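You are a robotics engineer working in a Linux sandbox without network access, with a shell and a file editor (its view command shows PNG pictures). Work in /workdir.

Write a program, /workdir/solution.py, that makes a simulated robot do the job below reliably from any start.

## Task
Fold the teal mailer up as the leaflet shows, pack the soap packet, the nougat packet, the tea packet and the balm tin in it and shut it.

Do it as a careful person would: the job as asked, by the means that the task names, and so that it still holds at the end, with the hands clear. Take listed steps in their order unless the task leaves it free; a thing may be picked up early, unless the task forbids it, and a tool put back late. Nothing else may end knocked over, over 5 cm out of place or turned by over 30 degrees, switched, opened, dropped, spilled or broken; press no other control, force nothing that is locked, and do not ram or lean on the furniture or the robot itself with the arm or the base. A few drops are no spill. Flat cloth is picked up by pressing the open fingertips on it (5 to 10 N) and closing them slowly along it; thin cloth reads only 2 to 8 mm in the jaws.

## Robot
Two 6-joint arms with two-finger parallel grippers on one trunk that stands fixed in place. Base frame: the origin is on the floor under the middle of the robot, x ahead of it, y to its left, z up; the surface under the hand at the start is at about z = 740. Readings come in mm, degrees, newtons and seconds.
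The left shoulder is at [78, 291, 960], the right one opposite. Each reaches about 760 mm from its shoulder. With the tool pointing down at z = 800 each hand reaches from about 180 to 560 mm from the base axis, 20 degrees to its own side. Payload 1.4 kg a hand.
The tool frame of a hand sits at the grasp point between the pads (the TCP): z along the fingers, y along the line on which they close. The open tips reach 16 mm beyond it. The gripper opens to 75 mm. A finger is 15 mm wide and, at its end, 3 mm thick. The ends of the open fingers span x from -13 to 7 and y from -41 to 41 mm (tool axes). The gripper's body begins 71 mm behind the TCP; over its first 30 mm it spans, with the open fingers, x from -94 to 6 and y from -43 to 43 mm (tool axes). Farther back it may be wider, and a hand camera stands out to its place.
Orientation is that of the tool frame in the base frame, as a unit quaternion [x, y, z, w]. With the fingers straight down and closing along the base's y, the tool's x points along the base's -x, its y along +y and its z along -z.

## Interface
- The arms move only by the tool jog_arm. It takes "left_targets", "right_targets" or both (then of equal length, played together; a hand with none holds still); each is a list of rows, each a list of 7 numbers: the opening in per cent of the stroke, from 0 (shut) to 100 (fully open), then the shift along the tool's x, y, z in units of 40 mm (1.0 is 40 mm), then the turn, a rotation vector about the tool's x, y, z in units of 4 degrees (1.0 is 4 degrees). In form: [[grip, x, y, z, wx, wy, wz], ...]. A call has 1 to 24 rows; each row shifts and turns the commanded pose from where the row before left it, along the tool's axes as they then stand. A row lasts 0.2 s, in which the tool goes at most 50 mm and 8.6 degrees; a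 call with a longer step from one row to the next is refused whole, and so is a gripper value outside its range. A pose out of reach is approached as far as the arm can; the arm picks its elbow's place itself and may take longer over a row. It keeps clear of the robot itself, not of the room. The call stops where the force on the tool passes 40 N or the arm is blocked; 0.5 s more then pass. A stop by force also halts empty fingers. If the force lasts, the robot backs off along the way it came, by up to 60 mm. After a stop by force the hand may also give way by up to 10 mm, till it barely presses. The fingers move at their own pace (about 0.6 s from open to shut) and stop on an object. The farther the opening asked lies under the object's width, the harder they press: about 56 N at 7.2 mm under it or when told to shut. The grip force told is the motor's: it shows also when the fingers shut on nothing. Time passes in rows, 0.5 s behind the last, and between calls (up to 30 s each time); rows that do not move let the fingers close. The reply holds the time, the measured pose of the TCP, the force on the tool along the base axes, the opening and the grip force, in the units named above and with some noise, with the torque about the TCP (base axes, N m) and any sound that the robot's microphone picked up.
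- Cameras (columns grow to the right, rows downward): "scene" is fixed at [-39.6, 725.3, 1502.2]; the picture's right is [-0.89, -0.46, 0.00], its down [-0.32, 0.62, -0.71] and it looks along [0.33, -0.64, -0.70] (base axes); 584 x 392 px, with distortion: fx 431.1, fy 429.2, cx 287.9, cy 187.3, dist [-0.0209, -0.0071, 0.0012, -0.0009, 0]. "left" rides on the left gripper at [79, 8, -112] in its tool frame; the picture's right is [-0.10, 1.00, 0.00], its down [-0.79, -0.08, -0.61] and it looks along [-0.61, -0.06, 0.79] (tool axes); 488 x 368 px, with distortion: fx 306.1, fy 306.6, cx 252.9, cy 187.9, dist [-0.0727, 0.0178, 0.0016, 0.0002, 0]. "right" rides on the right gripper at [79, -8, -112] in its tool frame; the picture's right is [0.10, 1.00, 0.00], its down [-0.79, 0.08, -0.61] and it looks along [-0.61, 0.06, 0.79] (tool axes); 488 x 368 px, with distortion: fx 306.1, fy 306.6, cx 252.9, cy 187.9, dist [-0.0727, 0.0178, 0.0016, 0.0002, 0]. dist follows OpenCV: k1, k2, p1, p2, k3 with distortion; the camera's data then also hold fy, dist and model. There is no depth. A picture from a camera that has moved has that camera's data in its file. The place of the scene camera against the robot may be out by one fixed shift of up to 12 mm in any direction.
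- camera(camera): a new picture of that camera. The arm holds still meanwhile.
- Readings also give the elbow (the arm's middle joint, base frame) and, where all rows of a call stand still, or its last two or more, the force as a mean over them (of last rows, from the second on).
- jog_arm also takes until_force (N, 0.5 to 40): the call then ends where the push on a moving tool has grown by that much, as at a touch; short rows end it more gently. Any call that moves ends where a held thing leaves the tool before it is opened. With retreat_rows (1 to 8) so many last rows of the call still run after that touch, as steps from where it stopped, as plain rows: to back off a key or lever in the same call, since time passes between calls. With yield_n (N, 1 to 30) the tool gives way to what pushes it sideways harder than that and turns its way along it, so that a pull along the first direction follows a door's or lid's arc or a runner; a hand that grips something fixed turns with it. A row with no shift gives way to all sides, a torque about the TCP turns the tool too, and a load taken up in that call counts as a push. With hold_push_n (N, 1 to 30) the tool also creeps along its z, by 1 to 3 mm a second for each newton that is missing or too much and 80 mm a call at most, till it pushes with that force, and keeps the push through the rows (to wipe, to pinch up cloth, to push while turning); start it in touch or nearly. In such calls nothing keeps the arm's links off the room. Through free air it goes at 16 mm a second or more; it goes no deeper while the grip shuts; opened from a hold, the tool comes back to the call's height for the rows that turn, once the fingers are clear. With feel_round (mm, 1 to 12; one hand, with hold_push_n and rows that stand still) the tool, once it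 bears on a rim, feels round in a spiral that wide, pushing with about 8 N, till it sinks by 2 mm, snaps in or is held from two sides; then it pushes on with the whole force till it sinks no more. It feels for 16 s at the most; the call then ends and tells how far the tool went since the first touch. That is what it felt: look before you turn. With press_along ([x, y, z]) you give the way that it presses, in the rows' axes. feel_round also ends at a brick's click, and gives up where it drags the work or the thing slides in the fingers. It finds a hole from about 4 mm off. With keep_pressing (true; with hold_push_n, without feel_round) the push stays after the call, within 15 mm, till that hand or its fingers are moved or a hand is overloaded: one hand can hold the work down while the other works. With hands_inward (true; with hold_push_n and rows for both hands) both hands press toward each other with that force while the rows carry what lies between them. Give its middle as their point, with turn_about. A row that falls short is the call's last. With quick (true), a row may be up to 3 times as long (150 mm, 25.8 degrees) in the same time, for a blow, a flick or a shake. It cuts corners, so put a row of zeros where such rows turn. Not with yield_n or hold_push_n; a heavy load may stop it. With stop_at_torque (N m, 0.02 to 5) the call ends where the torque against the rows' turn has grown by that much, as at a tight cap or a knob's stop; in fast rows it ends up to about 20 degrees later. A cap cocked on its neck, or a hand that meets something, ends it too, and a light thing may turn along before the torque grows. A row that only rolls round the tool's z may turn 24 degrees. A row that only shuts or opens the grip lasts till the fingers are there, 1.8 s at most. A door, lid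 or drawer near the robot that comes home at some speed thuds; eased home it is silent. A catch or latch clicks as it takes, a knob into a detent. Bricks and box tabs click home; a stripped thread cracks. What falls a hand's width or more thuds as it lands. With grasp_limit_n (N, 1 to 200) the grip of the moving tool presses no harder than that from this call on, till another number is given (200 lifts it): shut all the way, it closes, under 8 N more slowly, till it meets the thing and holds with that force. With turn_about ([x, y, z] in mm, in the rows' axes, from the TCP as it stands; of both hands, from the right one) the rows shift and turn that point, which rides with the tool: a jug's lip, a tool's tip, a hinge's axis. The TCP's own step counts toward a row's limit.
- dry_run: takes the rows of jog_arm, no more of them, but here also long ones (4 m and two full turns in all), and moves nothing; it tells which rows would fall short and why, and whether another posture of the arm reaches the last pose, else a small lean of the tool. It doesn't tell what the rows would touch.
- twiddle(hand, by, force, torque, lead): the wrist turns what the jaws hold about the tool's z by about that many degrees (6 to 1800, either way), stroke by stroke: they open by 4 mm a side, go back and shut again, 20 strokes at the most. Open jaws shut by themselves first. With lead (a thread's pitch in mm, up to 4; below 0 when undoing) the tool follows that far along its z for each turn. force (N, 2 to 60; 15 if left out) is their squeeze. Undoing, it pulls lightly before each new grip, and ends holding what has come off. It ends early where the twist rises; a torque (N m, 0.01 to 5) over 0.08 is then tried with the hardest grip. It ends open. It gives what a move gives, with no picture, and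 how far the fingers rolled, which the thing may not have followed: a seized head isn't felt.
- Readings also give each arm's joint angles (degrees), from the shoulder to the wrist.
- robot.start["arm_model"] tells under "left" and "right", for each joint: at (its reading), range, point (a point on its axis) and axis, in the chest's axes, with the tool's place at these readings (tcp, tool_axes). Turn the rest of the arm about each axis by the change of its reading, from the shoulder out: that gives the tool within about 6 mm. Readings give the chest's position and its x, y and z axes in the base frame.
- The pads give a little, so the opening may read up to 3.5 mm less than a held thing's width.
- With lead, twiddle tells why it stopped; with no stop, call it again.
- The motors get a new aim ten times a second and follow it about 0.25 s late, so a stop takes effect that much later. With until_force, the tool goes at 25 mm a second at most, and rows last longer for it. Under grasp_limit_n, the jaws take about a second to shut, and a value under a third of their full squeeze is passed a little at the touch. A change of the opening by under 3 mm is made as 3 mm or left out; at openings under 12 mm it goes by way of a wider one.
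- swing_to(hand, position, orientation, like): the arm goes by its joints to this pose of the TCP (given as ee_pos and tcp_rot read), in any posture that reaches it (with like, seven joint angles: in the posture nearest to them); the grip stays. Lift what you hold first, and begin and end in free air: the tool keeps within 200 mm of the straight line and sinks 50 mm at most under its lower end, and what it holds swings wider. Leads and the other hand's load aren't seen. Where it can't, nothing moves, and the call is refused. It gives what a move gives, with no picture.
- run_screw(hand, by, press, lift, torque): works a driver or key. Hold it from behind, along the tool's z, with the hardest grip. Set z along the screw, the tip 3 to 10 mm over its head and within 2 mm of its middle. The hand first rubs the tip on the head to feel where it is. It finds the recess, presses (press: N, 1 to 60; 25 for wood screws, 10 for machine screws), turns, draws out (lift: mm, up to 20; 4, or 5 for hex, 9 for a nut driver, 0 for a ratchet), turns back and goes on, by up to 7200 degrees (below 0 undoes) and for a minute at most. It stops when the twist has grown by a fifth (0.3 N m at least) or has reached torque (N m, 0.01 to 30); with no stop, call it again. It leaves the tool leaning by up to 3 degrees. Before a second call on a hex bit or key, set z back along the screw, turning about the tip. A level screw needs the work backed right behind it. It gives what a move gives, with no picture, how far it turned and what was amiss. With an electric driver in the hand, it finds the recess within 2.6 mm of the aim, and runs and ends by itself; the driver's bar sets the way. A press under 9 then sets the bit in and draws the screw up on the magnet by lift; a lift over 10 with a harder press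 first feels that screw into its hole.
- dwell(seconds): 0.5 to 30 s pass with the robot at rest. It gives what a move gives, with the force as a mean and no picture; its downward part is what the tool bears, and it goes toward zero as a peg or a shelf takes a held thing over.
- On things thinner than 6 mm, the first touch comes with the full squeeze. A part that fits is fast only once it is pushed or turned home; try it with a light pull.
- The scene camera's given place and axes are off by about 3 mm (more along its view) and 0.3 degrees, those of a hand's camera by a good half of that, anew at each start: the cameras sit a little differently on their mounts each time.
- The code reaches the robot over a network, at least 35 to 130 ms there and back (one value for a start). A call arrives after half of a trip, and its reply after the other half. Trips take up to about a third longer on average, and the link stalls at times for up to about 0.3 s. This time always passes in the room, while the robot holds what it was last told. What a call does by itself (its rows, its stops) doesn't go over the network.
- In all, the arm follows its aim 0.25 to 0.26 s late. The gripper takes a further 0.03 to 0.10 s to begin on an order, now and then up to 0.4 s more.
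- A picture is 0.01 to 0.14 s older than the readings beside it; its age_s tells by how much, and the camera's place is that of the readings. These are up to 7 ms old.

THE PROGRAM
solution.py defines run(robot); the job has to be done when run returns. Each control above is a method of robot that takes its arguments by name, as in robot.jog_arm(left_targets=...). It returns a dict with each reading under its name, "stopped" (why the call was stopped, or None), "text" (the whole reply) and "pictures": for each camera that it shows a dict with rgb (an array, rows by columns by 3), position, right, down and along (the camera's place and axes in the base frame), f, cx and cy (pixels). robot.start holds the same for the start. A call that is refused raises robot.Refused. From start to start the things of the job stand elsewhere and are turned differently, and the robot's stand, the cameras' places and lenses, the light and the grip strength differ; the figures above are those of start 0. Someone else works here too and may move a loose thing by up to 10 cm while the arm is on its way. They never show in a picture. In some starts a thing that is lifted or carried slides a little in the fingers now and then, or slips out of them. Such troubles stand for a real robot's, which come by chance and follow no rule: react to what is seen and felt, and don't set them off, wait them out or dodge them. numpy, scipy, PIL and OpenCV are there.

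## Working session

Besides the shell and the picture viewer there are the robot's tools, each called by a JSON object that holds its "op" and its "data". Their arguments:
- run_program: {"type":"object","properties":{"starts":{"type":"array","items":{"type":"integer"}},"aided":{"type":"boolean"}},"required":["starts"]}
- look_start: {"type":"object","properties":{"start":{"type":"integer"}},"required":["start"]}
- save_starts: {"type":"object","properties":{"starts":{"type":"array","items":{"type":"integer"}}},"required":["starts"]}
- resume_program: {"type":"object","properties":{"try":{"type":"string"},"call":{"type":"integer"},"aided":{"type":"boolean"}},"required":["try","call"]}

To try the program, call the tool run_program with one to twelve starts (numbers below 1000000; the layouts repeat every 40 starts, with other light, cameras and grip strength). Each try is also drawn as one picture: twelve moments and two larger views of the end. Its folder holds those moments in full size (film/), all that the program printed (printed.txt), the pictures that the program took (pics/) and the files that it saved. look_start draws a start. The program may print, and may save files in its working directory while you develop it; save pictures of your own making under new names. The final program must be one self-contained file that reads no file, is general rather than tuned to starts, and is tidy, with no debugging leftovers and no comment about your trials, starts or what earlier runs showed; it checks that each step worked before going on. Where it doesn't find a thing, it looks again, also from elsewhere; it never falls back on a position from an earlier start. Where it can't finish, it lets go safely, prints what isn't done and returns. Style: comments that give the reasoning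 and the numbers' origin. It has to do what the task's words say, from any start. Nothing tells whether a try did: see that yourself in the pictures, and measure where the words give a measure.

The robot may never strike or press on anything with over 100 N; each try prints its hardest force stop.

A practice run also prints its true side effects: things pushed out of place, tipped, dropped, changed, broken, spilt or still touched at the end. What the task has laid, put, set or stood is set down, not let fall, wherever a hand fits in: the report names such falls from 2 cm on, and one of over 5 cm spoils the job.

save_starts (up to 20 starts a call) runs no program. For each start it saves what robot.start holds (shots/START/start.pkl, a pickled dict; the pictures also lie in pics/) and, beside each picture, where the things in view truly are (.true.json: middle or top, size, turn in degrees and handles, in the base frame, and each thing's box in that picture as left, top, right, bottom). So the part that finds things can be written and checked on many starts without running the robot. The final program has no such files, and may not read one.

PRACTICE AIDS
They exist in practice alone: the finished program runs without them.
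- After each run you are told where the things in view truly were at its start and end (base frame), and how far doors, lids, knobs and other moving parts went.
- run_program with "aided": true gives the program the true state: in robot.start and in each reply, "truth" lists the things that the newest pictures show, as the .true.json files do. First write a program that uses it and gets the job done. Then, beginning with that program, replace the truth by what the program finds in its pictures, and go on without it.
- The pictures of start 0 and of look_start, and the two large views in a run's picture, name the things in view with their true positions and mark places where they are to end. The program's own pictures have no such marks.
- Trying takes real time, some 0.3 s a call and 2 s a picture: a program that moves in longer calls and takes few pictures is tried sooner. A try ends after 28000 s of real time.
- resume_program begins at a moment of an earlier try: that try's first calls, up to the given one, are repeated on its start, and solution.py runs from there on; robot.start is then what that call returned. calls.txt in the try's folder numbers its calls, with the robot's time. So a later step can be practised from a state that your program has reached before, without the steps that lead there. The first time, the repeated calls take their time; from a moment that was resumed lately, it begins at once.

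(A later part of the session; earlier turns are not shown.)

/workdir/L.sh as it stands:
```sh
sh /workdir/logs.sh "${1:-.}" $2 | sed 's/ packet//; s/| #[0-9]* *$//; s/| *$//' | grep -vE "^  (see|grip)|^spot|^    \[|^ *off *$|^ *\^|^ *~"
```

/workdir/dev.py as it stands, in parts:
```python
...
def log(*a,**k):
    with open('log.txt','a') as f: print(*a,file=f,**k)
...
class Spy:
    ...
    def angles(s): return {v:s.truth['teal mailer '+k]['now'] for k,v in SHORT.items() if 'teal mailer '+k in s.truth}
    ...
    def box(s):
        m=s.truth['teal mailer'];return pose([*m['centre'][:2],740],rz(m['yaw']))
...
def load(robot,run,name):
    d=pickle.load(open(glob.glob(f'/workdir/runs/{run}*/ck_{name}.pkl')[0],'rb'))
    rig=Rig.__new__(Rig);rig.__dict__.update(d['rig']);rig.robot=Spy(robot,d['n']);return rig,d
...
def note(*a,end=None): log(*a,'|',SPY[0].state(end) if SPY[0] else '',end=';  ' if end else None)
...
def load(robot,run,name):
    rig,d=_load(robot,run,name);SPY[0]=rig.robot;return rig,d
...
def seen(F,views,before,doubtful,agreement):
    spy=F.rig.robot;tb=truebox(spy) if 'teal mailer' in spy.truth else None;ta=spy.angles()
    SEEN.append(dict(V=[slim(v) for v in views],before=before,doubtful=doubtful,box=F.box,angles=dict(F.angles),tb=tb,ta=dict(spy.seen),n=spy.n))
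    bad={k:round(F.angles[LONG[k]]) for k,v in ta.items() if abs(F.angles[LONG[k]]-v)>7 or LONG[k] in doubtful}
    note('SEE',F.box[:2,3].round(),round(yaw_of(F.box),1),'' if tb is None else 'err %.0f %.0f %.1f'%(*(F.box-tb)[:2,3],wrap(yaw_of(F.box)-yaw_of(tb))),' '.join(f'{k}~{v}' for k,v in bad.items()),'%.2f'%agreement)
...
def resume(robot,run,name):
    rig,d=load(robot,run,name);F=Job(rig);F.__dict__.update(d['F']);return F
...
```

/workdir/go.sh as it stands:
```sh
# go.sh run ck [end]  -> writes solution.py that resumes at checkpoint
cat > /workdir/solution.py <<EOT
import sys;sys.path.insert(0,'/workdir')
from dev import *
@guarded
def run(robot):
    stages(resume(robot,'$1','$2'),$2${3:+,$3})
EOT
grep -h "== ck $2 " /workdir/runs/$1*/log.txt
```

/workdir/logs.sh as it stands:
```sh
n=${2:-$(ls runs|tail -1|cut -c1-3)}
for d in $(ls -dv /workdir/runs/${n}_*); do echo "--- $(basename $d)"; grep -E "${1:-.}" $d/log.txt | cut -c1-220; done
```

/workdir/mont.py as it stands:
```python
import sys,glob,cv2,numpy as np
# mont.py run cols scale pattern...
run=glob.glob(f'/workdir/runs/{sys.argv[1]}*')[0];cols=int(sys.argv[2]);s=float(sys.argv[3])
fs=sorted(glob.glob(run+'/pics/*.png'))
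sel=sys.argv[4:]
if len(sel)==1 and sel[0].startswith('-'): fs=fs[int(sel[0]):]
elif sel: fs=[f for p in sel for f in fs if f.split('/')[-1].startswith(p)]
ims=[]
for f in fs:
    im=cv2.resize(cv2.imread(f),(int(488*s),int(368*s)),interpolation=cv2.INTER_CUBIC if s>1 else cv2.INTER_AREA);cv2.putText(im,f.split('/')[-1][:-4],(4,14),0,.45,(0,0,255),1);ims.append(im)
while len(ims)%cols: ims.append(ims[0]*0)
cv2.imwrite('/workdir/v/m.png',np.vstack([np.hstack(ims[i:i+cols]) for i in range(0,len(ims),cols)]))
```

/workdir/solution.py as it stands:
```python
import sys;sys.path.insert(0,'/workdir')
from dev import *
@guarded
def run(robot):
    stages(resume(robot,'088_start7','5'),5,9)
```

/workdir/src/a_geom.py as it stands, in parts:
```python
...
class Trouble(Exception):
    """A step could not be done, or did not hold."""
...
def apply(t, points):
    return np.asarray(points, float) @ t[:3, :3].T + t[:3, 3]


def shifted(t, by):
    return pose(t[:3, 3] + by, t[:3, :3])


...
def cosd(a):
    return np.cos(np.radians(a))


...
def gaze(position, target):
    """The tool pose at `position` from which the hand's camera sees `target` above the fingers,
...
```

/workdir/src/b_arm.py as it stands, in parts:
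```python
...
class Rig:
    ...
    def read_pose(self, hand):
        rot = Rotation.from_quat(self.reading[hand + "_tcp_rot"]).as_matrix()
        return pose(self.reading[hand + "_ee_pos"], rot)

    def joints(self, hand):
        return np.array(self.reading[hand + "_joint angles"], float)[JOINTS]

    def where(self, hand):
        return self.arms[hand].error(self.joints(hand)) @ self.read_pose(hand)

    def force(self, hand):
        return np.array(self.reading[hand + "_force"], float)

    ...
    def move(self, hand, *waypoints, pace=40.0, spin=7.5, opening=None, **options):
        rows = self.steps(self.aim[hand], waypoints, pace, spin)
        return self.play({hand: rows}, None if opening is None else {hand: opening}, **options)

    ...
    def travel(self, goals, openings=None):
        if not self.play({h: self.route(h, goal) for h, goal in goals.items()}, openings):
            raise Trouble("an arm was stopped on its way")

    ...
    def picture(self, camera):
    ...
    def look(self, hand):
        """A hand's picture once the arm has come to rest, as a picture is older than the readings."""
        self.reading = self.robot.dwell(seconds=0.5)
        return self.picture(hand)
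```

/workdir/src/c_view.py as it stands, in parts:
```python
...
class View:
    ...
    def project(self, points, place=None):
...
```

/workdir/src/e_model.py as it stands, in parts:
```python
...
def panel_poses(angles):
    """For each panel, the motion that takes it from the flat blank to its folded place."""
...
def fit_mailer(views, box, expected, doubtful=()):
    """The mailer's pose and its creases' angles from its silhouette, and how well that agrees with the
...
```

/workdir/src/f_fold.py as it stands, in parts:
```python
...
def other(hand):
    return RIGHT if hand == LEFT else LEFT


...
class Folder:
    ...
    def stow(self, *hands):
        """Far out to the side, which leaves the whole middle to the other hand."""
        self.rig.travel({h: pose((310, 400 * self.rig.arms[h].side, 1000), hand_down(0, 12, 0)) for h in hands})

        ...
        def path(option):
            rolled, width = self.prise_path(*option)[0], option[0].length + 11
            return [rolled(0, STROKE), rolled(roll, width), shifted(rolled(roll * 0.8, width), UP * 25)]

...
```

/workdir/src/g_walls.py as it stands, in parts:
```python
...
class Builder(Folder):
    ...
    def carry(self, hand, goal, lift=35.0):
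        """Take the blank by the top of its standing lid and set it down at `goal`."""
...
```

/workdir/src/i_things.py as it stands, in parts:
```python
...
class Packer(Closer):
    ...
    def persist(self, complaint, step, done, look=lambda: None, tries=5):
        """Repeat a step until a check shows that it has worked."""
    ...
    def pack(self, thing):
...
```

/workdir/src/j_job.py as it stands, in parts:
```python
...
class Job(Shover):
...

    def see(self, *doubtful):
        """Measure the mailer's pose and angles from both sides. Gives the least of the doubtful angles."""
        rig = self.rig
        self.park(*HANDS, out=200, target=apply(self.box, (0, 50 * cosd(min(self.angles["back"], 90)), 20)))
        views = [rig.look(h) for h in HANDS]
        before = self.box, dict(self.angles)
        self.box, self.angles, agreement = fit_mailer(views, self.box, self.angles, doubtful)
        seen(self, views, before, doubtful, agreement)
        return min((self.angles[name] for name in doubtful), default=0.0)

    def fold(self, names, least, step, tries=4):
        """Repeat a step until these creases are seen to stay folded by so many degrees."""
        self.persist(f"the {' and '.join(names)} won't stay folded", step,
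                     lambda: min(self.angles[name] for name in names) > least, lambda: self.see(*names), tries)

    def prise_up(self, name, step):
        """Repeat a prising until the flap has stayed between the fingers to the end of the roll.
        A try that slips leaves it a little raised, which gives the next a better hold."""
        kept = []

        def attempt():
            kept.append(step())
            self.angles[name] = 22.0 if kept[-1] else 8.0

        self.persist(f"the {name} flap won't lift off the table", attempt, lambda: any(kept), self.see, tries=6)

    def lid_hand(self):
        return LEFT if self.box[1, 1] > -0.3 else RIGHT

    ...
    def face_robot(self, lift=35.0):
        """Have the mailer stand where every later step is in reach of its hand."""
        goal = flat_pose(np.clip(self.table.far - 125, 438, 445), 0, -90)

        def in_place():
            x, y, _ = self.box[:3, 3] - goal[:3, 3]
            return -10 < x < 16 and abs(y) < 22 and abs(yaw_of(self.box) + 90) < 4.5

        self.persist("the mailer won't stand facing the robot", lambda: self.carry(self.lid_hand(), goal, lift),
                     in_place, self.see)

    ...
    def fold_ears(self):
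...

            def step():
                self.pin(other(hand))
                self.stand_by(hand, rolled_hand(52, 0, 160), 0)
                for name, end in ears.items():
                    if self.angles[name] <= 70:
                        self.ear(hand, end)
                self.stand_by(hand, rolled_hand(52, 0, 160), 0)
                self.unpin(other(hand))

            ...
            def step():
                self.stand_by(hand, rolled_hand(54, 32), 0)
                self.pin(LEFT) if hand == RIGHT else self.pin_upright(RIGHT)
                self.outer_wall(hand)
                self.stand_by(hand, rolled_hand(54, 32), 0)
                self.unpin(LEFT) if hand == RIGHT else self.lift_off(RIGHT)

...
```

{"op": "resume_program", "data": {"try": "088_start7", "call": 304, "aided": true}}

```text
start 7: the program ran to its end; ended at 860 s after 216 calls; force stops 0; side effects: none; picture: runs/089_start7/film.png
truly, at the start (base frame, mm): teal mailer middle [501.0, 51.0, 741.0], turned 84.0 degrees; soap packet middle [486.0, 477.0, 751.0], turned 68.0 degrees; teal mailer inside top [497.0, 51.0, 743.0], turned 84.0 degrees; nougat packet middle [561.0, 369.0, 750.0], turned 100.0 degrees; tea packet middle [422.0, -259.0, 751.0], turned -77.0 degrees; balm tin middle [296.0, -128.0, 751.0], turned 29.0 degrees; teal mailer left lid wing middle [320.0, -38.0, 741.0], turned to 0.0 degrees (shut 90.0, open 0.0); teal mailer left back ear middle [404.0, -59.0, 741.0], turned to 0.0 degrees (shut 90.0, open 0.0); teal mailer tuck flap middle [253.0, 79.0, 741.0], turned to -0.0 degrees (shut 90.0, open 0.0); teal mailer lid middle [333.0, 70.0, 741.0], turned to -0.0 degrees (shut 90.0, open 0.0); teal mailer back wall middle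 [416.0, 60.0, 741.0], turned to -0.0 degrees (shut 90.0, open 0.0); teal mailer left outer wall middle [487.0, -76.0, 741.0], turned to -0.0 degrees (shut 90.0, open 0.0); teal mailer left wall top middle [483.0, -108.0, 741.0], turned to 0.0 degrees (shut 90.0, open 0.0); teal mailer left inner wall middle [480.0, -140.0, 741.0], turned to 0.0 degrees (shut 90.0, open 0.0); teal mailer right lid wing middle [344.0, 178.0, 741.0], turned to 0.0 degrees (shut 90.0, open 0.0); teal mailer right back ear middle [431.0, 179.0, 741.0], turned to 0.0 degrees (shut 90.0, open 0.0)
truly, at the end (base frame, mm): teal mailer middle [455.0, 10.0, 741.0], turned -88.0 degrees; soap packet middle [486.0, 477.0, 751.0], turned 68.0 degrees; teal mailer inside top [459.0, 10.0, 743.0], turned -88.0 degrees; nougat packet middle [384.0, 475.0, 750.0], turned 29.0 degrees; tea packet middle [398.0, -459.0, 751.0], turned -117.0 degrees; balm tin middle [516.0, -456.0, 751.0], turned 38.0 degrees; teal mailer right front ear middle [393.0, -112.0, 768.0], turned to -7.9 degrees (shut 90.0, open 0.0); teal mailer left front ear middle [414.0, 107.0, 774.0], turned to 82.2 degrees (shut 90.0, open 0.0); teal mailer left lid wing middle [547.0, 121.0, 849.0], turned to 0.1 degrees (shut 90.0, open 0.0); teal mailer left inner wall middle [450.0, 199.0, 752.0], turned to 21.7 degrees (shut 90.0, open 0.0); teal mailer right inner wall middle [460.0, -180.0, 752.0], turned to 20.7 degrees (shut 90.0, open 0.0); teal mailer right lid wing middle [553.0, -96.0, 849.0], turned to 0.1 degrees (shut 90.0, open 0.0); teal mailer left wall top middle [451.0, 170.0, 742.0], turned to 0.4 degrees (shut 90.0, open 0.0); teal mailer right wall top middle [459.0, -150.0, 742.0], turned to 0.6 degrees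 (shut 90.0, open 0.0); teal mailer left back ear middle [495.0, 112.0, 776.0], turned to 75.5 degrees (shut 90.0, open 0.0); teal mailer left outer wall middle [451.0, 137.0, 741.0], turned to -0.0 degrees (shut 90.0, open 0.0)
truly, parts that move: teal mailer left lid wing turns from 90 (shut) to 0 (open) degrees: 0 at the start, 0 to 0.1 on the way, 0.1 at the end; teal mailer left back ear turns from 90 (shut) to 0 (open) degrees: 0 at the start, -9.6 to 131.5 on the way, 75.5 at the end; teal mailer tuck flap turns from 90 (shut) to 0 (open) degrees: -0 at the start, -0.1 to 48.7 on the way, 14.5 at the end; teal mailer lid turns from 90 (shut) to 0 (open) degrees: -0 at the start, -1.1 to 10 on the way, -1 at the end; teal mailer back wall turns from 90 (shut) to 0 (open) degrees: -0 at the start, -0 to 139.4 on the way, 70.8 at the end; teal mailer left outer wall turns from 90 (shut) to 0 (open) degrees: -0 at the start, -0.1 to 0.7 on the way, -0 at the end; teal mailer left wall top turns from 90 (shut) to 0 (open) degrees: 0 at the start, 0 to 1.2 on the way, 0.4 at the end; teal mailer left inner wall turns from 90 (shut) to 0 (open) degrees: 0 at the start, 0 to 51.2 on the way, 21.7 at the end
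```

```bash
cd /workdir; sh L.sh
```

```text
--- 089_start7
gripped 2.5 | #307 F=26 B=81 lid=5 T=4 x=386 y=-66 yaw=5
   #308 left hand out of reach, approached as far as the arm can: row 3 (row 3: the arm would meet the other arm; short by 10.0 mm and 0.0 degrees)
   #311 left hand out of reach, approached as far as the arm can: row 1 (row 1: the arm would meet the other arm; short by 44.0 mm and 0.0 degrees)
   #314 left hand out of reach, approached as far as the arm can: row 1 (row 1: the arm would meet the other arm; short by 44.0 mm and 0.0 degrees)
carried | #316 B=86 lid=3 T=3 x=388 y=-68
TROUBLE the left arm can't reach where it has to go 
SEE [351. -44.] -11.1 err -16 -9 -1.4 T~35 lbe~27 rw~13 0.92 | #323 B=70 lid=-0 T=13 x=368 y=-35 yaw=-10
gripped 2.9 | #326 lid=10 T=8 x=377 y=-17
carried | #328 B=75 lid=0 T=2 x=455 y=16 yaw=-88 tilt=14
put | #331 B=81 T=12 tilt=0
SEE [441.   4.] -89.4 err -15 -11 -0.9 T~32 rw~11 0.96 
== ck 6 at call 336 t=572
  short 1.0 
prise [-163.    3.] (90, 25) caught 70.7 11.7 
  kept 55.9 10.4 | #340 li=51
  off | #342 li=22 y=12
SEE [441.   2.] -89.4 err -15 -10 -1.2 T~29 0.96 
  short 0.4 
prise [163.   3.] (90, 25) caught 66.6 9.4 | #350 y=9
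  kept 55.6 10.7 | #351 ri=49
  off | #353 ri=21 y=11
SEE [441.   1.] -89.4 err -15 -10 -1.2 T~26 0.96 
pin [ 31.8   0.  -10.4] [ 1.4  0.1 26.4] 
under [ -18.2 -102.2   11.6] 
held | #383 F=143 lfe=-19 rfe=-19
off | #387 F=85 lfe=-8 rfe=-8
SEE [443.   2.] -89.6 err -13 -9 -1.2 T~25 0.93 
== ck 7 at call 392 t=665
pin [ 8.9 -8.6 -5.7] [ 3.1  3.2 24.3] | #395 B=76
held | #410 B=71 lbe=131
off | #412 lbe=76
held | #426 F=78 lfe=135
off | #428 lfe=78
SEE [441.  -1.] -89.6 err -14 -11 -1.4 lfe~0 lbe~88 0.92 
pin [  8.2 -10.1  -5.2] [ 3.8  3.4 23.6] 
held | #454 lfe=137
off | #456 lfe=81
SEE [441.  -1.] -89.6 err -14 -11 -1.5 lfe~0 lbe~91 0.93 
pin [  6.7 -11.7  -6.1] [ 0.5  3.2 24.9] 
held | #482 lfe=138
off | #484 lfe=82
SEE [441.  -1.] -89.6 err -14 -11 -1.5 lfe~0 lbe~91 0.93 
pin [  9.2 -12.8  -6.9] [ 0.7  0.7 25.2] 
held | #510 lfe=138
off | #512 lfe=82
SEE [441.   0.] -89.6 err -14 -10 -1.5 lfe~0 lbe~91 0.92 
rsist(f"the {' and '.join(names)} won't stay folded", step,
                 lambda: min(self.angles[name] for name in names) > least, lambda: self.see(*names), tries)
  File "/workdir/src/i_things.py", line 214, in persist
    raise Trouble(complaint)
dev.Trouble: the left back ear and left front ear won't stay folded
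wall 367
```

```bash
cd /workdir; cat > sv.py <<'EOF'
from dev import *
import sys
def outline(v,box,angles,s=1.6,col=(255,0,0)):
    im=cv2.resize(v.rgb.astype(np.uint8),None,fx=s,fy=s,interpolation=cv2.INTER_CUBIC)
    if box is not None:
      for n,m in panel_poses(angles).items():
        P=np.c_[PANELS[n][3],np.full(len(PANELS[n][3]),1.5)]
        cv2.polylines(im,[np.round((v.project(apply(box@m,P))+.5)*s).astype(np.int32)],True,col,1)
    return im
def loadseen(run): return pickle.load(open(glob.glob(f'/workdir/runs/{run}*/seen.pkl')[0],'rb'))
if __name__=='__main__':
    S=loadseen(sys.argv[1]);draw=int(sys.argv[2]);rows=[]
    for i in map(int,sys.argv[3:]):
        e=S[i];rows.append(np.hstack([outline(v,e['box'] if draw else None,e['angles'],1.3)[:370] for v in e['V']]))
    cv2.imwrite('v/m.png',np.vstack(rows)[...,::-1])
EOF
python sv.py 089 0 4 5
```

```text
(no output)
```

View /workdir/v/m.png

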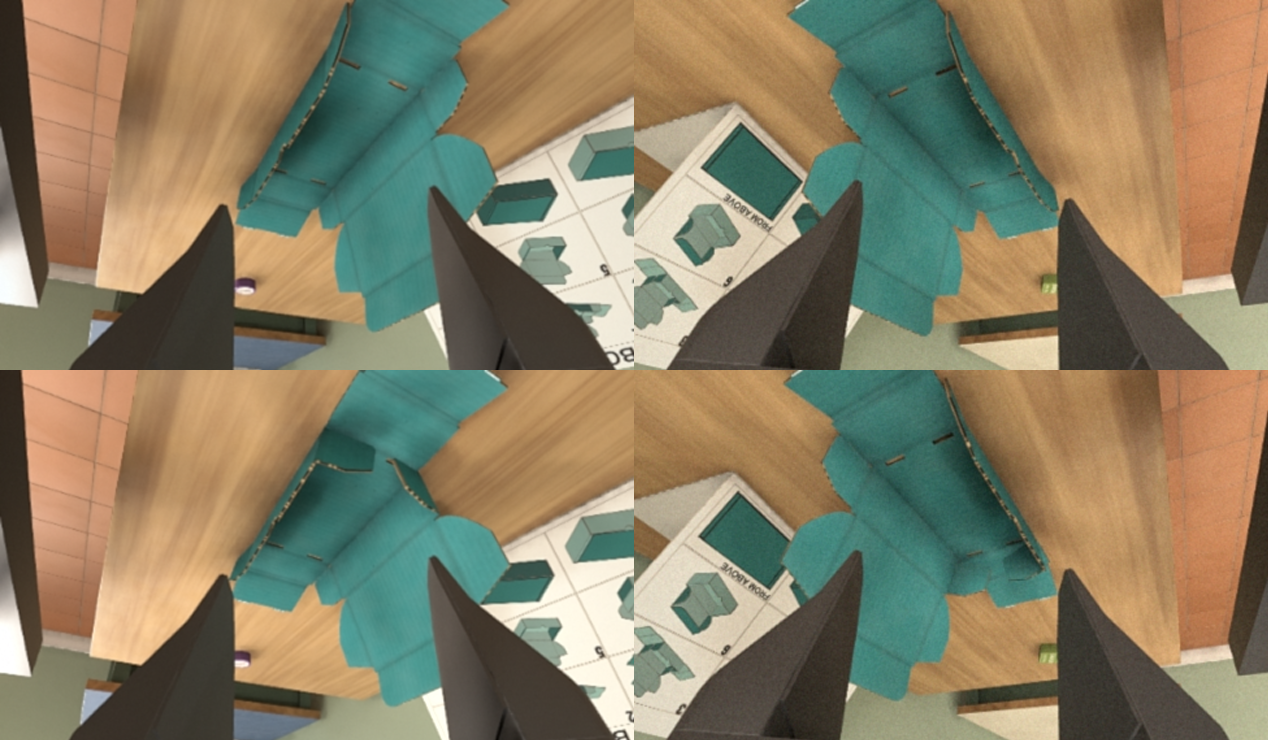

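```bash
cd /workdir; python - <<'EOF'
p='src/j_job.py';s=open(p).read()
a=s.index("    def see(");b=s.index("    def prise_up(")
s=s[:a]+'''    def see(self, *doubtful):
        """Measure the mailer's pose and angles, from either side and from either front corner."""
        rig, views = self.rig, []
        middle = apply(self.box, (0, 50 * cosd(min(self.angles["back"], 90)), 20))
        for x, y in ((np.clip(middle[0], 380, 440), 220), (300, 190)):
            rig.travel({h: gaze((x, y * rig.arms[h].side, 1010), middle) for h in HANDS}, {h: STROKE for h in HANDS})
            views += [rig.look(h) for h in HANDS]
        before = self.box, dict(self.angles)
        self.box, self.angles, agreement = fit_mailer(views, self.box, self.angles, doubtful)
        seen(self, views, before, doubtful, agreement)

    def fold(self, names, least, step, tries=4):
        """Repeat a step until these creases are seen to stay folded by so many degrees."""
        def attempt():
            step()
            self.angles.update({name: max(self.angles[name], least + 8) for name in names})

        self.persist(f"the {' and '.join(names)} won't stay folded", attempt,
                     lambda: min(self.angles[name] for name in names) > least, lambda: self.see(*names), tries)

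'''+s[b:]
s=s.replace('''        self.persist("the mailer won't stand facing the robot", lambda: self.carry(self.lid_hand(), goal, lift),
                     in_place, self.see)''','''        def step():
            self.stow(other(self.lid_hand()))
            self.carry(self.lid_hand(), goal, lift)

        self.persist("the mailer won't stand facing the robot", step, in_place, self.see)''')
s=s.replace('''        return LEFT if self.box[1, 1] > -0.3 else RIGHT''','''        """The hand on the side that the lid is on, or that the mailer has to be turned away from."""
        return LEFT if self.box[1, 1] > 0 else RIGHT''')
open(p,'w').write(s)
EOF
sh go.sh 089_start7 7 11
```

```text
== ck 7 at call 392 t=665
```

{"op": "resume_program", "data": {"try": "089_start7", "call": 392, "aided": true}}

```text
start 7: the program ran to its end; ended at 1317 s after 393 calls; force stops 0; side effects: nougat packet was let fall 2 cm into its place; picture: runs/090_start7/film.png
truly, at the start (base frame, mm): teal mailer middle [501.0, 51.0, 741.0], turned 84.0 degrees; soap packet middle [486.0, 477.0, 751.0], turned 68.0 degrees; teal mailer inside top [497.0, 51.0, 743.0], turned 84.0 degrees; nougat packet middle [561.0, 369.0, 750.0], turned 100.0 degrees; tea packet middle [422.0, -259.0, 751.0], turned -77.0 degrees; balm tin middle [296.0, -128.0, 751.0], turned 29.0 degrees; teal mailer left lid wing middle [320.0, -38.0, 741.0], turned to 0.0 degrees (shut 90.0, open 0.0); teal mailer left back ear middle [404.0, -59.0, 741.0], turned to 0.0 degrees (shut 90.0, open 0.0); teal mailer tuck flap middle [253.0, 79.0, 741.0], turned to -0.0 degrees (shut 90.0, open 0.0); teal mailer lid middle [333.0, 70.0, 741.0], turned to -0.0 degrees (shut 90.0,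 open 0.0); teal mailer back wall middle [416.0, 60.0, 741.0], turned to -0.0 degrees (shut 90.0, open 0.0); teal mailer left outer wall middle [487.0, -76.0, 741.0], turned to -0.0 degrees (shut 90.0, open 0.0); teal mailer left wall top middle [483.0, -108.0, 741.0], turned to 0.0 degrees (shut 90.0, open 0.0); teal mailer left inner wall middle [480.0, -140.0, 741.0], turned to 0.0 degrees (shut 90.0, open 0.0); teal mailer right lid wing middle [344.0, 178.0, 741.0], turned to 0.0 degrees (shut 90.0, open 0.0); teal mailer right back ear middle [431.0, 179.0, 741.0], turned to 0.0 degrees (shut 90.0, open 0.0)
truly, at the end (base frame, mm): teal mailer middle [465.0, 9.0, 741.0], turned -90.0 degrees; soap packet middle [498.0, 41.0, 754.0], turned 92.0 degrees; teal mailer inside top [469.0, 9.0, 743.0], turned -90.0 degrees; nougat packet middle [474.0, -41.0, 753.0], turned -89.0 degrees; tea packet middle [497.0, -29.0, 773.0], turned -90.0 degrees; balm tin middle [450.0, 46.0, 754.0], turned 67.0 degrees; teal mailer tuck flap middle [517.0, 9.0, 934.0], turned to 16.9 degrees (shut 90.0, open 0.0); teal mailer lid middle [523.0, 9.0, 854.0], turned to -0.5 degrees (shut 90.0, open 0.0); teal mailer left lid wing middle [523.0, 117.0, 855.0], turned to -0.7 degrees (shut 90.0, open 0.0); teal mailer left wall top middle [464.0, 104.0, 799.0], turned to 93.0 degrees (shut 90.0, open 0.0); teal mailer front wall middle [408.0, 9.0, 770.0], turned to 89.4 degrees (shut 90.0, open 0.0); teal mailer left front ear middle [432.0, 104.0, 769.0], turned to 89.5 degrees (shut 90.0, open 0.0); teal mailer left inner wall middle [464.0, 100.0, 771.0], turned to 86.3 degrees (shut 90.0, open 0.0); teal mailer left outer wall middle [464.0, 107.0, 771.0], turned to 89.5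 degrees (shut 90.0, open 0.0); teal mailer right wall top middle [465.0, -86.0, 799.0], turned to 93.5 degrees (shut 90.0, open 0.0); teal mailer back wall middle [521.0, 9.0, 771.0], turned to 89.3 degrees (shut 90.0, open 0.0)
truly, parts that move: teal mailer left lid wing turns from 90 (shut) to 0 (open) degrees: 0 at the start, -0.7 to 0.1 on the way, -0.7 at the end; teal mailer left back ear turns from 90 (shut) to 0 (open) degrees: 0 at the start, -0.9 to 163.2 on the way, 89.5 at the end; teal mailer tuck flap turns from 90 (shut) to 0 (open) degrees: -0 at the start, -0 to 24.6 on the way, 16.9 at the end; teal mailer lid turns from 90 (shut) to 0 (open) degrees: -0 at the start, -1.5 to 9.9 on the way, -0.5 at the end; teal mailer back wall turns from 90 (shut) to 0 (open) degrees: -0 at the start, -0 to 89.4 on the way, 89.3 at the end; teal mailer left outer wall turns from 90 (shut) to 0 (open) degrees: -0 at the start, -0.1 to 90.6 on the way, 89.5 at the end; teal mailer left wall top turns from 90 (shut) to 0 (open) degrees: 0 at the start, -0.4 to 99 on the way, 93 at the end; teal mailer left inner wall turns from 90 (shut) to 0 (open) degrees: 0 at the start, 0 to 109.4 on the way, 86.3 at the end
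```

```bash
cd /workdir; sh L.sh | grep -v "^    "
```

```text
--- 090_start7
pin [  9.3 -10.6  -7.9] [-1.2  2.9 23.8] | #395 F=85 B=76 lfe=-8 rfe=-8 x=456 y=11 yaw=-88
held | #410 B=71 lbe=130 li=22
off | #412 lbe=75
held | #426 F=78 lfe=136
off | #428 lfe=79
SEE [443.  -0.] -89.6 err -13 -11 -1.5 lfe~78 lbe~86 0.93 | #441 ri=21
pin [-7.6 -8.7 -4.8] [ 2.3 -0.8 25.4] 
held | #459 B=74 rbe=126
off | #461 rbe=73
held | #475 rfe=133
off | #477 rfe=77
SEE [443.   2.] -89.6 err -13 -9 -1.4 rfe~78 0.92 
== ck 8 at call 490 t=806
pin [-7.4 -6.2 -3.2] [ 1.6 -2.  25.1] 
SEE [443.   1.] -89.9 err -13 -10 -1.7 ro~39 0.89 
pin [11.4 -9.4 -1.7] [ 0.3  1.9 16.1] 
SEE [443.   1.] -89.9 err -13 -10 -1.7 lo~38 0.86 
== ck 9 at call 536 t=892
pin [ 9.6 -9.2 -1.7] [ 0.4  1.  15.9] 
rails [-87.   -5.7  56.8] | #542 lo=8 lt=5 li=39
square [-89.4  -5.5  49.4] [-0.6  0.9 13.5] | #543 F=90 B=84 rfe=85 lbe=74 lo=12 lt=-0 li=20
top | #557 ro=90 rt=80 ri=39
pinched 0 8.5 [92.8 -4.3 24.6] | #561 ro=90 rt=69 ri=111
again 8.7 | #563 rt=78
light 9.4 
   #565 heard: click, click
slid [94.5 -9.7 15.6] 9.4 | #565 rt=80 ri=100 x=454 y=9 yaw=-90
seat [79.8 -3.4 55.3] | #571 rt=85 ri=94
SEE [443.  -1.] -90.4 err -11 -10 -0.4 lt~3 li~30 ro~97 rt~90 ri~90 0.93 | #586 T=15
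seat [78.7 -1.8 55.8] | #589 B=88 rt=89 ri=91
ears in [-50.    3.6  36.1] | #593 lfe=82 lbe=149 lo=20 rt=91 ri=89
spread [-46.3   1.2  37.1] | #594 lbe=163 rt=93 ri=88 tilt=2
off | #595 lid=-2 tilt=0
top | #614 lo=88 lt=85 li=43 y=7
pinched 0 18.9 [-90.2  -7.4  23. ] | #618 lt=82 li=83
pinched 4 9.7 [-95.5  -7.2  23. ] | #619 lbe=90 lt=70 li=109
again 8.5 | #621 lt=75 li=106 rt=94 ri=86
light 9.4 
   #623 heard: click, click
slid [-96.4 -12.4  11.8] 9.7 | #623 lt=81 li=100
seat [-79.1  -2.7  57.3] | #629 lt=93 li=87
SEE [442.  -2.] -90.8 err -12 -9 -0.8 lo~98 lt~90 li~90 ro~95 rt~99 ri~90 0.93 
== ck 10 at call 644 t=1096
inside {'soap': 0, 'nougat packet': 0, 'tea packet': 0, 'balm tin': 0} | #648 B=89
SEE [442.  -2.] -91.1 err -12 -9 -1.1 lo~98 ro~97 0.93 
  laid [ 18.1 -11.6  24.3] 29.4 | #675 lid=0 tilt=6
SEE [442.  -2.] -91.1 err -12 -10 -1.1 lo~98 ro~97 0.83 | #688 T=17 tilt=0
  laid [ 0.  -0.7  0.4] 58.0 | #709 x=459
SEE [446.  -2.] -92.0 err -13 -10 -0.9 lo~98 ro~98 0.72 
  laid [ 0.3 -0.8 -0.5] 44.2 
SEE [447.  -3.] -92.3 err -12 -10 -1.1 lo~98 ro~97 0.66 
  laid [ 4.8  3.5 12.5] 59.1 | #778 x=465 y=9
inside {'soap': 1434, 'nougat packet': 1129, 'tea packet': 989, 'balm tin': 545} 
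== ck 11 at call 785 t=1317
wall 683
```

```bash
cd /workdir; sed -n '/ck 10/,$p' runs/090*/log.txt | cut -c1-170 | head -24; cat > solution.py <<'EOF'
import sys;sys.path.insert(0,'/workdir')
from dev import *
@guarded
def run(robot):
    F=resume(robot,'090_start7','10');rig=F.rig
    settle=rig.settle
    def s(hand,target,**k):
        note('before',apply(inv(F.box),(rig.where(hand)[:3,3])),rig.force(hand))
        settle(hand,target,**k)
        note('settled',apply(inv(F.box),target[:3,3]),apply(inv(F.box),(rig.where(hand)[:3,3])),rig.force(hand),rig.joints(hand).round())
        if abs(target[1,3])<100: rig.picture('scene');rig.picture(other(hand));rig.picture(hand)
    rig.settle=s
    F.pack([t for t in F.things if 'noug' in t.name][0])
EOF
```

```text
== ck 10 at call 644 t=1096
inside {'soap packet': 0, 'nougat packet': 0, 'tea packet': 0, 'balm tin': 0} | #648 B=89
SEE [442.  -2.] -91.1 err -12 -9 -1.1 lo~98 ro~97 0.93 | #658 
  see nougat packet [379. 468.] err [-5.4 -7. ] 0 [  96 3918] | #661 
  see nougat packet [376. 465.] err [ -7.6 -10. ] -1 [  97 6248] | #665 
  grip 30 29.4 6.4 [-2.  -0.5 -1.1] | #669 
  laid [ 18.1 -11.6  24.3] 29.4 | #675 lid=0 tilt=6
SEE [442.  -2.] -91.1 err -12 -10 -1.1 lo~98 ro~97 0.83 | #688 T=17 tilt=0
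  see soap packet [482. 468.] err [-3.6 -9. ] 0 [  90 4563] | #691 
  see soap packet [475. 469.] err [-10.6  -8. ] -2 [  90 7616] | #695 
  grip 58 58.0 6.5 [ 0.6  0.1 -0.8] | #700 
  laid [ 0.  -0.7  0.4] 58.0 | #709 x=459
SEE [446.  -2.] -92.0 err -13 -10 -0.9 lo~98 ro~98 0.72 | #722 
  see balm tin [ 509. -468.] err [ -7. -12.] 0 [  99 3102] | #725 
  see balm tin [ 489. -471.] err [-26.6 -15. ] 0 [  96 6128] | #729 
  see balm tin [ 489. -470.] err [-26.6 -14. ] 0 [  97 5304] | #732 
  grip 45 44.2 9.4 [-0.2 -0.9 -1.9] | #738 
  laid [ 0.3 -0.8 -0.5] 44.2 | #746 
SEE [447.  -3.] -92.3 err -12 -10 -1.1 lo~98 ro~97 0.66 | #759 
  see tea packet [ 372. -470.] err [-26.4 -10.8] -1 [  93 5380] | #762 
  see tea packet [ 373. -470.] err [-25.4 -11. ] -3 [  95 8133] | #766 
  grip 60 59.2 9.9 [1.4 4.  1.2] | #772 
  laid [ 4.8  3.5 12.5] 59.1 | #778 x=465 y=9
inside {'soap packet': 1434, 'nougat packet': 1129, 'tea packet': 989, 'balm tin': 545} | #785 
```

{"op": "resume_program", "data": {"try": "090_start7", "call": 644, "aided": true}}

```text
start 7: the program ran to its end; ended at 1140 s after 30 calls; force stops 0; side effects: nougat packet was let fall 2 cm into its place; picture: runs/091_start7/film.png
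truly, at the start (base frame, mm): teal mailer middle [501.0, 51.0, 741.0], turned 84.0 degrees; soap packet middle [486.0, 477.0, 751.0], turned 68.0 degrees; teal mailer inside top [497.0, 51.0, 743.0], turned 84.0 degrees; nougat packet middle [561.0, 369.0, 750.0], turned 100.0 degrees; tea packet middle [422.0, -259.0, 751.0], turned -77.0 degrees; balm tin middle [296.0, -128.0, 751.0], turned 29.0 degrees; teal mailer left lid wing middle [320.0, -38.0, 741.0], turned to 0.0 degrees (shut 90.0, open 0.0); teal mailer left back ear middle [404.0, -59.0, 741.0], turned to 0.0 degrees (shut 90.0, open 0.0); teal mailer tuck flap middle [253.0, 79.0, 741.0], turned to -0.0 degrees (shut 90.0, open 0.0); teal mailer lid middle [333.0, 70.0, 741.0], turned to -0.0 degrees (shut 90.0, open 0.0); teal mailer back wall middle [416.0, 60.0, 741.0], turned to -0.0 degrees (shut 90.0, open 0.0); teal mailer left outer wall middle [487.0, -76.0, 741.0], turned to -0.0 degrees (shut 90.0, open 0.0); teal mailer left wall top middle [483.0, -108.0, 741.0], turned to 0.0 degrees (shut 90.0, open 0.0); teal mailer left inner wall middle [480.0, -140.0, 741.0], turned to 0.0 degrees (shut 90.0, open 0.0); teal mailer right lid wing middle [344.0, 178.0, 741.0], turned to 0.0 degrees (shut 90.0, open 0.0); teal mailer right back ear middle [431.0, 179.0, 741.0], turned to 0.0 degrees (shut 90.0, open 0.0)
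truly, at the end (base frame, mm): teal mailer middle [454.0, 7.0, 741.0], turned -90.0 degrees; soap packet middle [486.0, 477.0, 751.0], turned 68.0 degrees; teal mailer inside top [458.0, 7.0, 743.0], turned -90.0 degrees; nougat packet middle [463.0, -43.0, 753.0], turned -89.0 degrees; tea packet middle [398.0, -459.0, 751.0], turned -117.0 degrees; balm tin middle [516.0, -456.0, 751.0], turned 38.0 degrees; teal mailer left wall top middle [454.0, 103.0, 799.0], turned to 93.0 degrees (shut 90.0, open 0.0); teal mailer left lid wing middle [513.0, 116.0, 855.0], turned to -0.7 degrees (shut 90.0, open 0.0); teal mailer left outer wall middle [454.0, 106.0, 771.0], turned to 89.5 degrees (shut 90.0, open 0.0); teal mailer front wall middle [397.0, 7.0, 770.0], turned to 89.4 degrees (shut 90.0, open 0.0); teal mailer lid middle [513.0, 8.0, 854.0], turned to -0.5 degrees (shut 90.0, open 0.0); teal mailer tuck flap middle [507.0, 8.0, 934.0], turned to 17.2 degrees (shut 90.0, open 0.0); teal mailer back wall middle [511.0, 8.0, 771.0], turned to 89.3 degrees (shut 90.0, open 0.0); teal mailer right wall top middle [454.0, -88.0, 799.0], turned to 93.5 degrees (shut 90.0, open 0.0); teal mailer right front ear middle [423.0, -88.0, 769.0], turned to 89.5 degrees (shut 90.0, open 0.0); teal mailer right inner wall middle [454.0, -84.0, 771.0], turned to 85.8 degrees (shut 90.0, open 0.0)
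truly, parts that move: teal mailer left lid wing turns from 90 (shut) to 0 (open) degrees: 0 at the start, -0.7 to 0.1 on the way, -0.7 at the end; teal mailer left back ear turns from 90 (shut) to 0 (open) degrees: 0 at the start, -0.8 to 163.2 on the way, 89.5 at the end; teal mailer tuck flap turns from 90 (shut) to 0 (open) degrees: -0 at the start, -0 to 17.2 on the way, 17.2 at the end; teal mailer lid turns from 90 (shut) to 0 (open) degrees: -0 at the start, -1.5 to 1.1 on the way, -0.5 at the end; teal mailer back wall turns from 90 (shut) to 0 (open) degrees: -0 at the start, -0 to 89.4 on the way, 89.3 at the end; teal mailer left outer wall turns from 90 (shut) to 0 (open) degrees: -0 at the start, -0 to 90.6 on the way, 89.5 at the end; teal mailer left wall top turns from 90 (shut) to 0 (open) degrees: 0 at the start, -0.4 to 99 on the way, 93 at the end; teal mailer left inner wall turns from 90 (shut) to 0 (open) degrees: 0 at the start, 0 to 109.4 on the way, 86.3 at the end
```

```bash
cd /workdir; sh L.sh; python mont.py 091 3 0.9 -6
```

```text
--- 091_start7
before [-463.4  -77.2   50.5] [-3.5 -1.3  1.1] 
settled [-464.9  -75.2   47.2] [-466.2  -73.1   46.8] [-0.7 -0.5 -0.1] [-29.  23. 126.   6.  90.  -1.] 
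before [-467.5  -70.5   22.3] [0.2 0.9 1.3] 
settled [-464.9  -75.2   21.2] [-464.9  -77.8   18.4] [-0.1 -0.2 -0.7] [-29.  28. 128.  -0.  90.  -1.] 
before [ 32.8 -14.3  68.2] [ 0.8 -0.3  2.2] 
settled [ 30.8 -13.   67.4] [ 30.2 -12.5  67.6] [ 0.3 -0.5  0.8] [ 38.  50.  72.  41.  72. -49.] 
before [42.2  4.2 47. ] [ 0.2 -0.4  1.8] | #668 rfe=90 tilt=6
settled [ 30.8 -13.   22.4] [42.2  4.2 47. ] [ 0.2 -0.4  1.8] [ 38.  52.  74.  31.  72. -49.] 
  laid [ 17.  -11.6  24.6] 29.4 
wall 48
```

View /workdir/v/m.png

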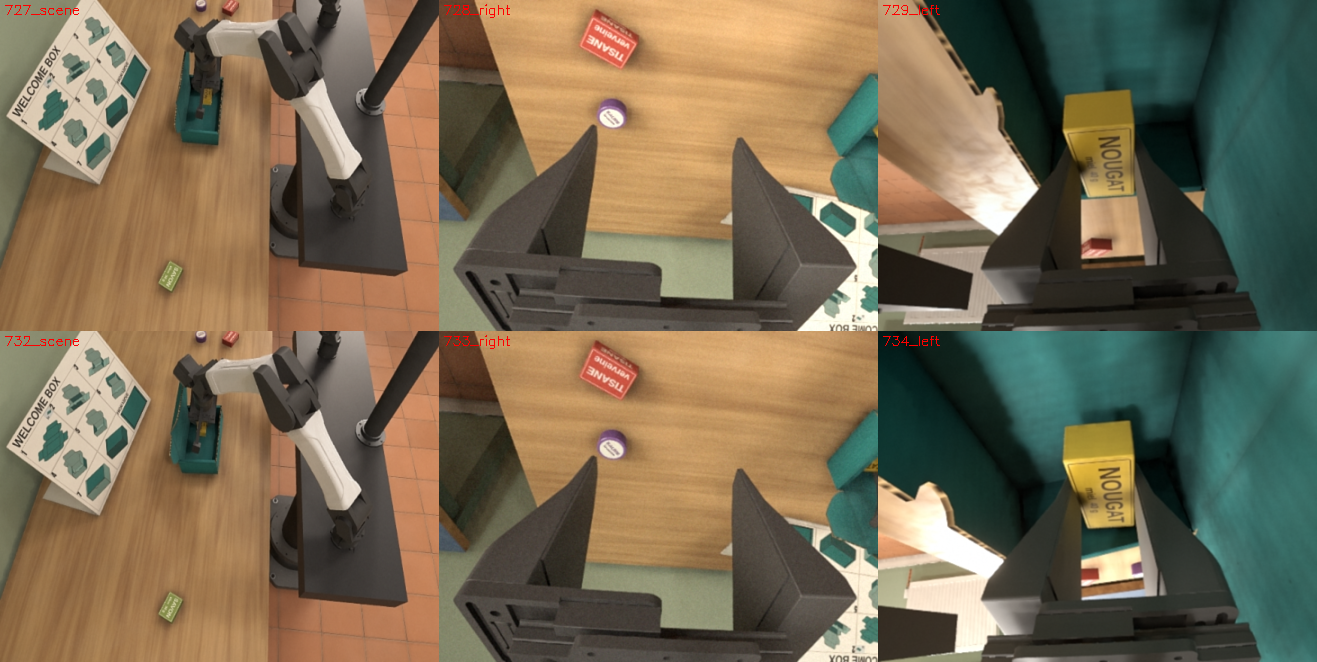

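```bash
cd /workdir; cat > solution.py <<'EOF'
import sys;sys.path.insert(0,'/workdir')
from dev import *
@guarded
def run(robot):
    F=resume(robot,'090_start7','10');rig=F.rig
    settle=rig.settle
    def s(hand,target,**k):
        settle(hand,target,**k)
        if abs(target[1,3])<100:
            for i in range(5):
                rig.move(hand,shifted(rig.aim[hand],UP*-9),pace=5)
                note(i,'aim',apply(inv(F.box),rig.aim[hand][:3,3]),'is',apply(inv(F.box),rig.where(hand)[:3,3]),'lag',(rig.command[hand]-rig.read_pose(hand))[:3,3],rig.force(hand),rig.reading[hand+'_wrist_torque'],rig.joints(hand).round())
            rig.travel({RIGHT:gaze((280,-150,930),apply(F.box,(0,0,70)))})
            rig.look(RIGHT);rig.picture('scene')
            log(rig.reading['text'][:600])
            raise Trouble('stop')
    rig.settle=s
    F.pack([t for t in F.things if 'noug' in t.name][0])
EOF
```

```text
(no output)
```

{"op": "resume_program", "data": {"try": "090_start7", "call": 644, "aided": true}}

```text
start 7: the program ran to its end; ended at 1138 s after 27 calls; force stops 0; side effects: welcome nougat is still touched; welcome mailer flap is still touched; picture: runs/092_start7/film.png
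truly, at the start (base frame, mm): teal mailer middle [501.0, 51.0, 741.0], turned 84.0 degrees; soap packet middle [486.0, 477.0, 751.0], turned 68.0 degrees; teal mailer inside top [497.0, 51.0, 743.0], turned 84.0 degrees; nougat packet middle [561.0, 369.0, 750.0], turned 100.0 degrees; tea packet middle [422.0, -259.0, 751.0], turned -77.0 degrees; balm tin middle [296.0, -128.0, 751.0], turned 29.0 degrees; teal mailer left lid wing middle [320.0, -38.0, 741.0], turned to 0.0 degrees (shut 90.0, open 0.0); teal mailer left back ear middle [404.0, -59.0, 741.0], turned to 0.0 degrees (shut 90.0, open 0.0); teal mailer tuck flap middle [253.0, 79.0, 741.0], turned to -0.0 degrees (shut 90.0, open 0.0); teal mailer lid middle [333.0, 70.0, 741.0], turned to -0.0 degrees (shut 90.0, open 0.0); teal mailer back wall middle [416.0, 60.0, 741.0], turned to -0.0 degrees (shut 90.0, open 0.0); teal mailer left outer wall middle [487.0, -76.0, 741.0], turned to -0.0 degrees (shut 90.0, open 0.0); teal mailer left wall top middle [483.0, -108.0, 741.0], turned to 0.0 degrees (shut 90.0, open 0.0); teal mailer left inner wall middle [480.0, -140.0, 741.0], turned to 0.0 degrees (shut 90.0, open 0.0); teal mailer right lid wing middle [344.0, 178.0, 741.0], turned to 0.0 degrees (shut 90.0, open 0.0); teal mailer right back ear middle [431.0, 179.0, 741.0], turned to 0.0 degrees (shut 90.0, open 0.0)
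truly, at the end (base frame, mm): teal mailer middle [454.0, 7.0, 748.0], turned -90.0 degrees; soap packet middle [486.0, 477.0, 751.0], turned 68.0 degrees; teal mailer inside top [459.0, 7.0, 749.0], turned -90.0 degrees; nougat packet middle [463.0, -42.0, 780.0], turned -89.0 degrees; tea packet middle [398.0, -459.0, 751.0], turned -117.0 degrees; balm tin middle [516.0, -456.0, 751.0], turned 38.0 degrees; teal mailer right inner wall middle [458.0, -84.0, 776.0], turned to 85.8 degrees (shut 90.0, open 0.0); teal mailer right wall top middle [461.0, -88.0, 805.0], turned to 93.5 degrees (shut 90.0, open 0.0); teal mailer right outer wall middle [458.0, -92.0, 776.0], turned to 89.5 degrees (shut 90.0, open 0.0); teal mailer right front ear middle [426.0, -88.0, 779.0], turned to 89.5 degrees (shut 90.0, open 0.0); teal mailer back wall middle [514.0, 7.0, 771.0], turned to 89.4 degrees (shut 90.0, open 0.0); teal mailer front wall middle [401.0, 7.0, 782.0], turned to 89.4 degrees (shut 90.0, open 0.0); teal mailer lid middle [524.0, 7.0, 854.0], turned to 0.1 degrees (shut 90.0, open 0.0); teal mailer right lid wing middle [524.0, -101.0, 855.0], turned to 0.1 degrees (shut 90.0, open 0.0); teal mailer left inner wall middle [457.0, 98.0, 777.0], turned to 86.3 degrees (shut 90.0, open 0.0); teal mailer left wall top middle [460.0, 102.0, 805.0], turned to 93.0 degrees (shut 90.0, open 0.0)
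truly, parts that move: teal mailer left lid wing turns from 90 (shut) to 0 (open) degrees: 0 at the start, -0.7 to 0 on the way, -0.7 at the end; teal mailer left back ear turns from 90 (shut) to 0 (open) degrees: 0 at the start, 0 to 0 on the way, 0 at the end; teal mailer tuck flap turns from 90 (shut) to 0 (open) degrees: -0 at the start, -0 to 16.3 on the way, 16.3 at the end; teal mailer lid turns from 90 (shut) to 0 (open) degrees: -0 at the start, -1.3 to 0.1 on the way, 0.1 at the end; teal mailer back wall turns from 90 (shut) to 0 (open) degrees: -0 at the start, -0 to 89.4 on the way, 89.4 at the end; teal mailer left outer wall turns from 90 (shut) to 0 (open) degrees: -0 at the start, -0 to 89.5 on the way, 89.5 at the end; teal mailer left wall top turns from 90 (shut) to 0 (open) degrees: 0 at the start, 0 to 93 on the way, 93 at the end; teal mailer left inner wall turns from 90 (shut) to 0 (open) degrees: 0 at the start, 0 to 86.3 on the way, 86.3 at the end
```

```bash
cd /workdir; sh L.sh | head -8; python mont.py $(ls runs|tail -1|cut -c1-3) 2 1.3 -2
```

```text
--- 092_start7
0 aim [ 30.6 -12.5  58.5] is [ 32.  -12.7  59.6] lag [ 0.2  1.4 -1.2] [-4.6  2.   0.2] [0.03, -0.04, 0.04] [ 39.  50.  72.  40.  72. -49.] 
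1 aim [ 30.6 -12.5  49.5] is [34.6 -9.2 55.1] lag [-3.3  4.  -5.8] [-0.6 -0.6  2.5] [-0.01, 0.01, 0.05] [ 39.  51.  73.  38.  72. -49.] 
2 aim [ 30.6 -12.5  40.5] is [39.  -4.5 53.7] lag [ -8.1   8.4 -13.8] [-0.1  1.   3. ] [-0.05, -0.08, 0.01] [ 39.  51.  73.  35.  72. -49.] 
3 aim [ 30.6 -12.5  31.5] is [41.3  1.  51. ] lag [-13.6  10.7 -20.4] [ 2.  -1.2  1.1] [-0.02, -0.06, 0.05] [ 39.  52.  74.  33.  72. -49.] | #666 tilt=3
4 aim [ 30.6 -12.5  22.5] is [44.5  4.4 47. ] lag [-17.   13.9 -25.7] [-0.7  1.3  1.9] [-0.1, -0.14, 0.01] [ 39.  52.  74.  32.  72. -49.] | #667 tilt=6
time: 1138.0
left_ee_pos: [461.3, -45.7, 793.5]
```

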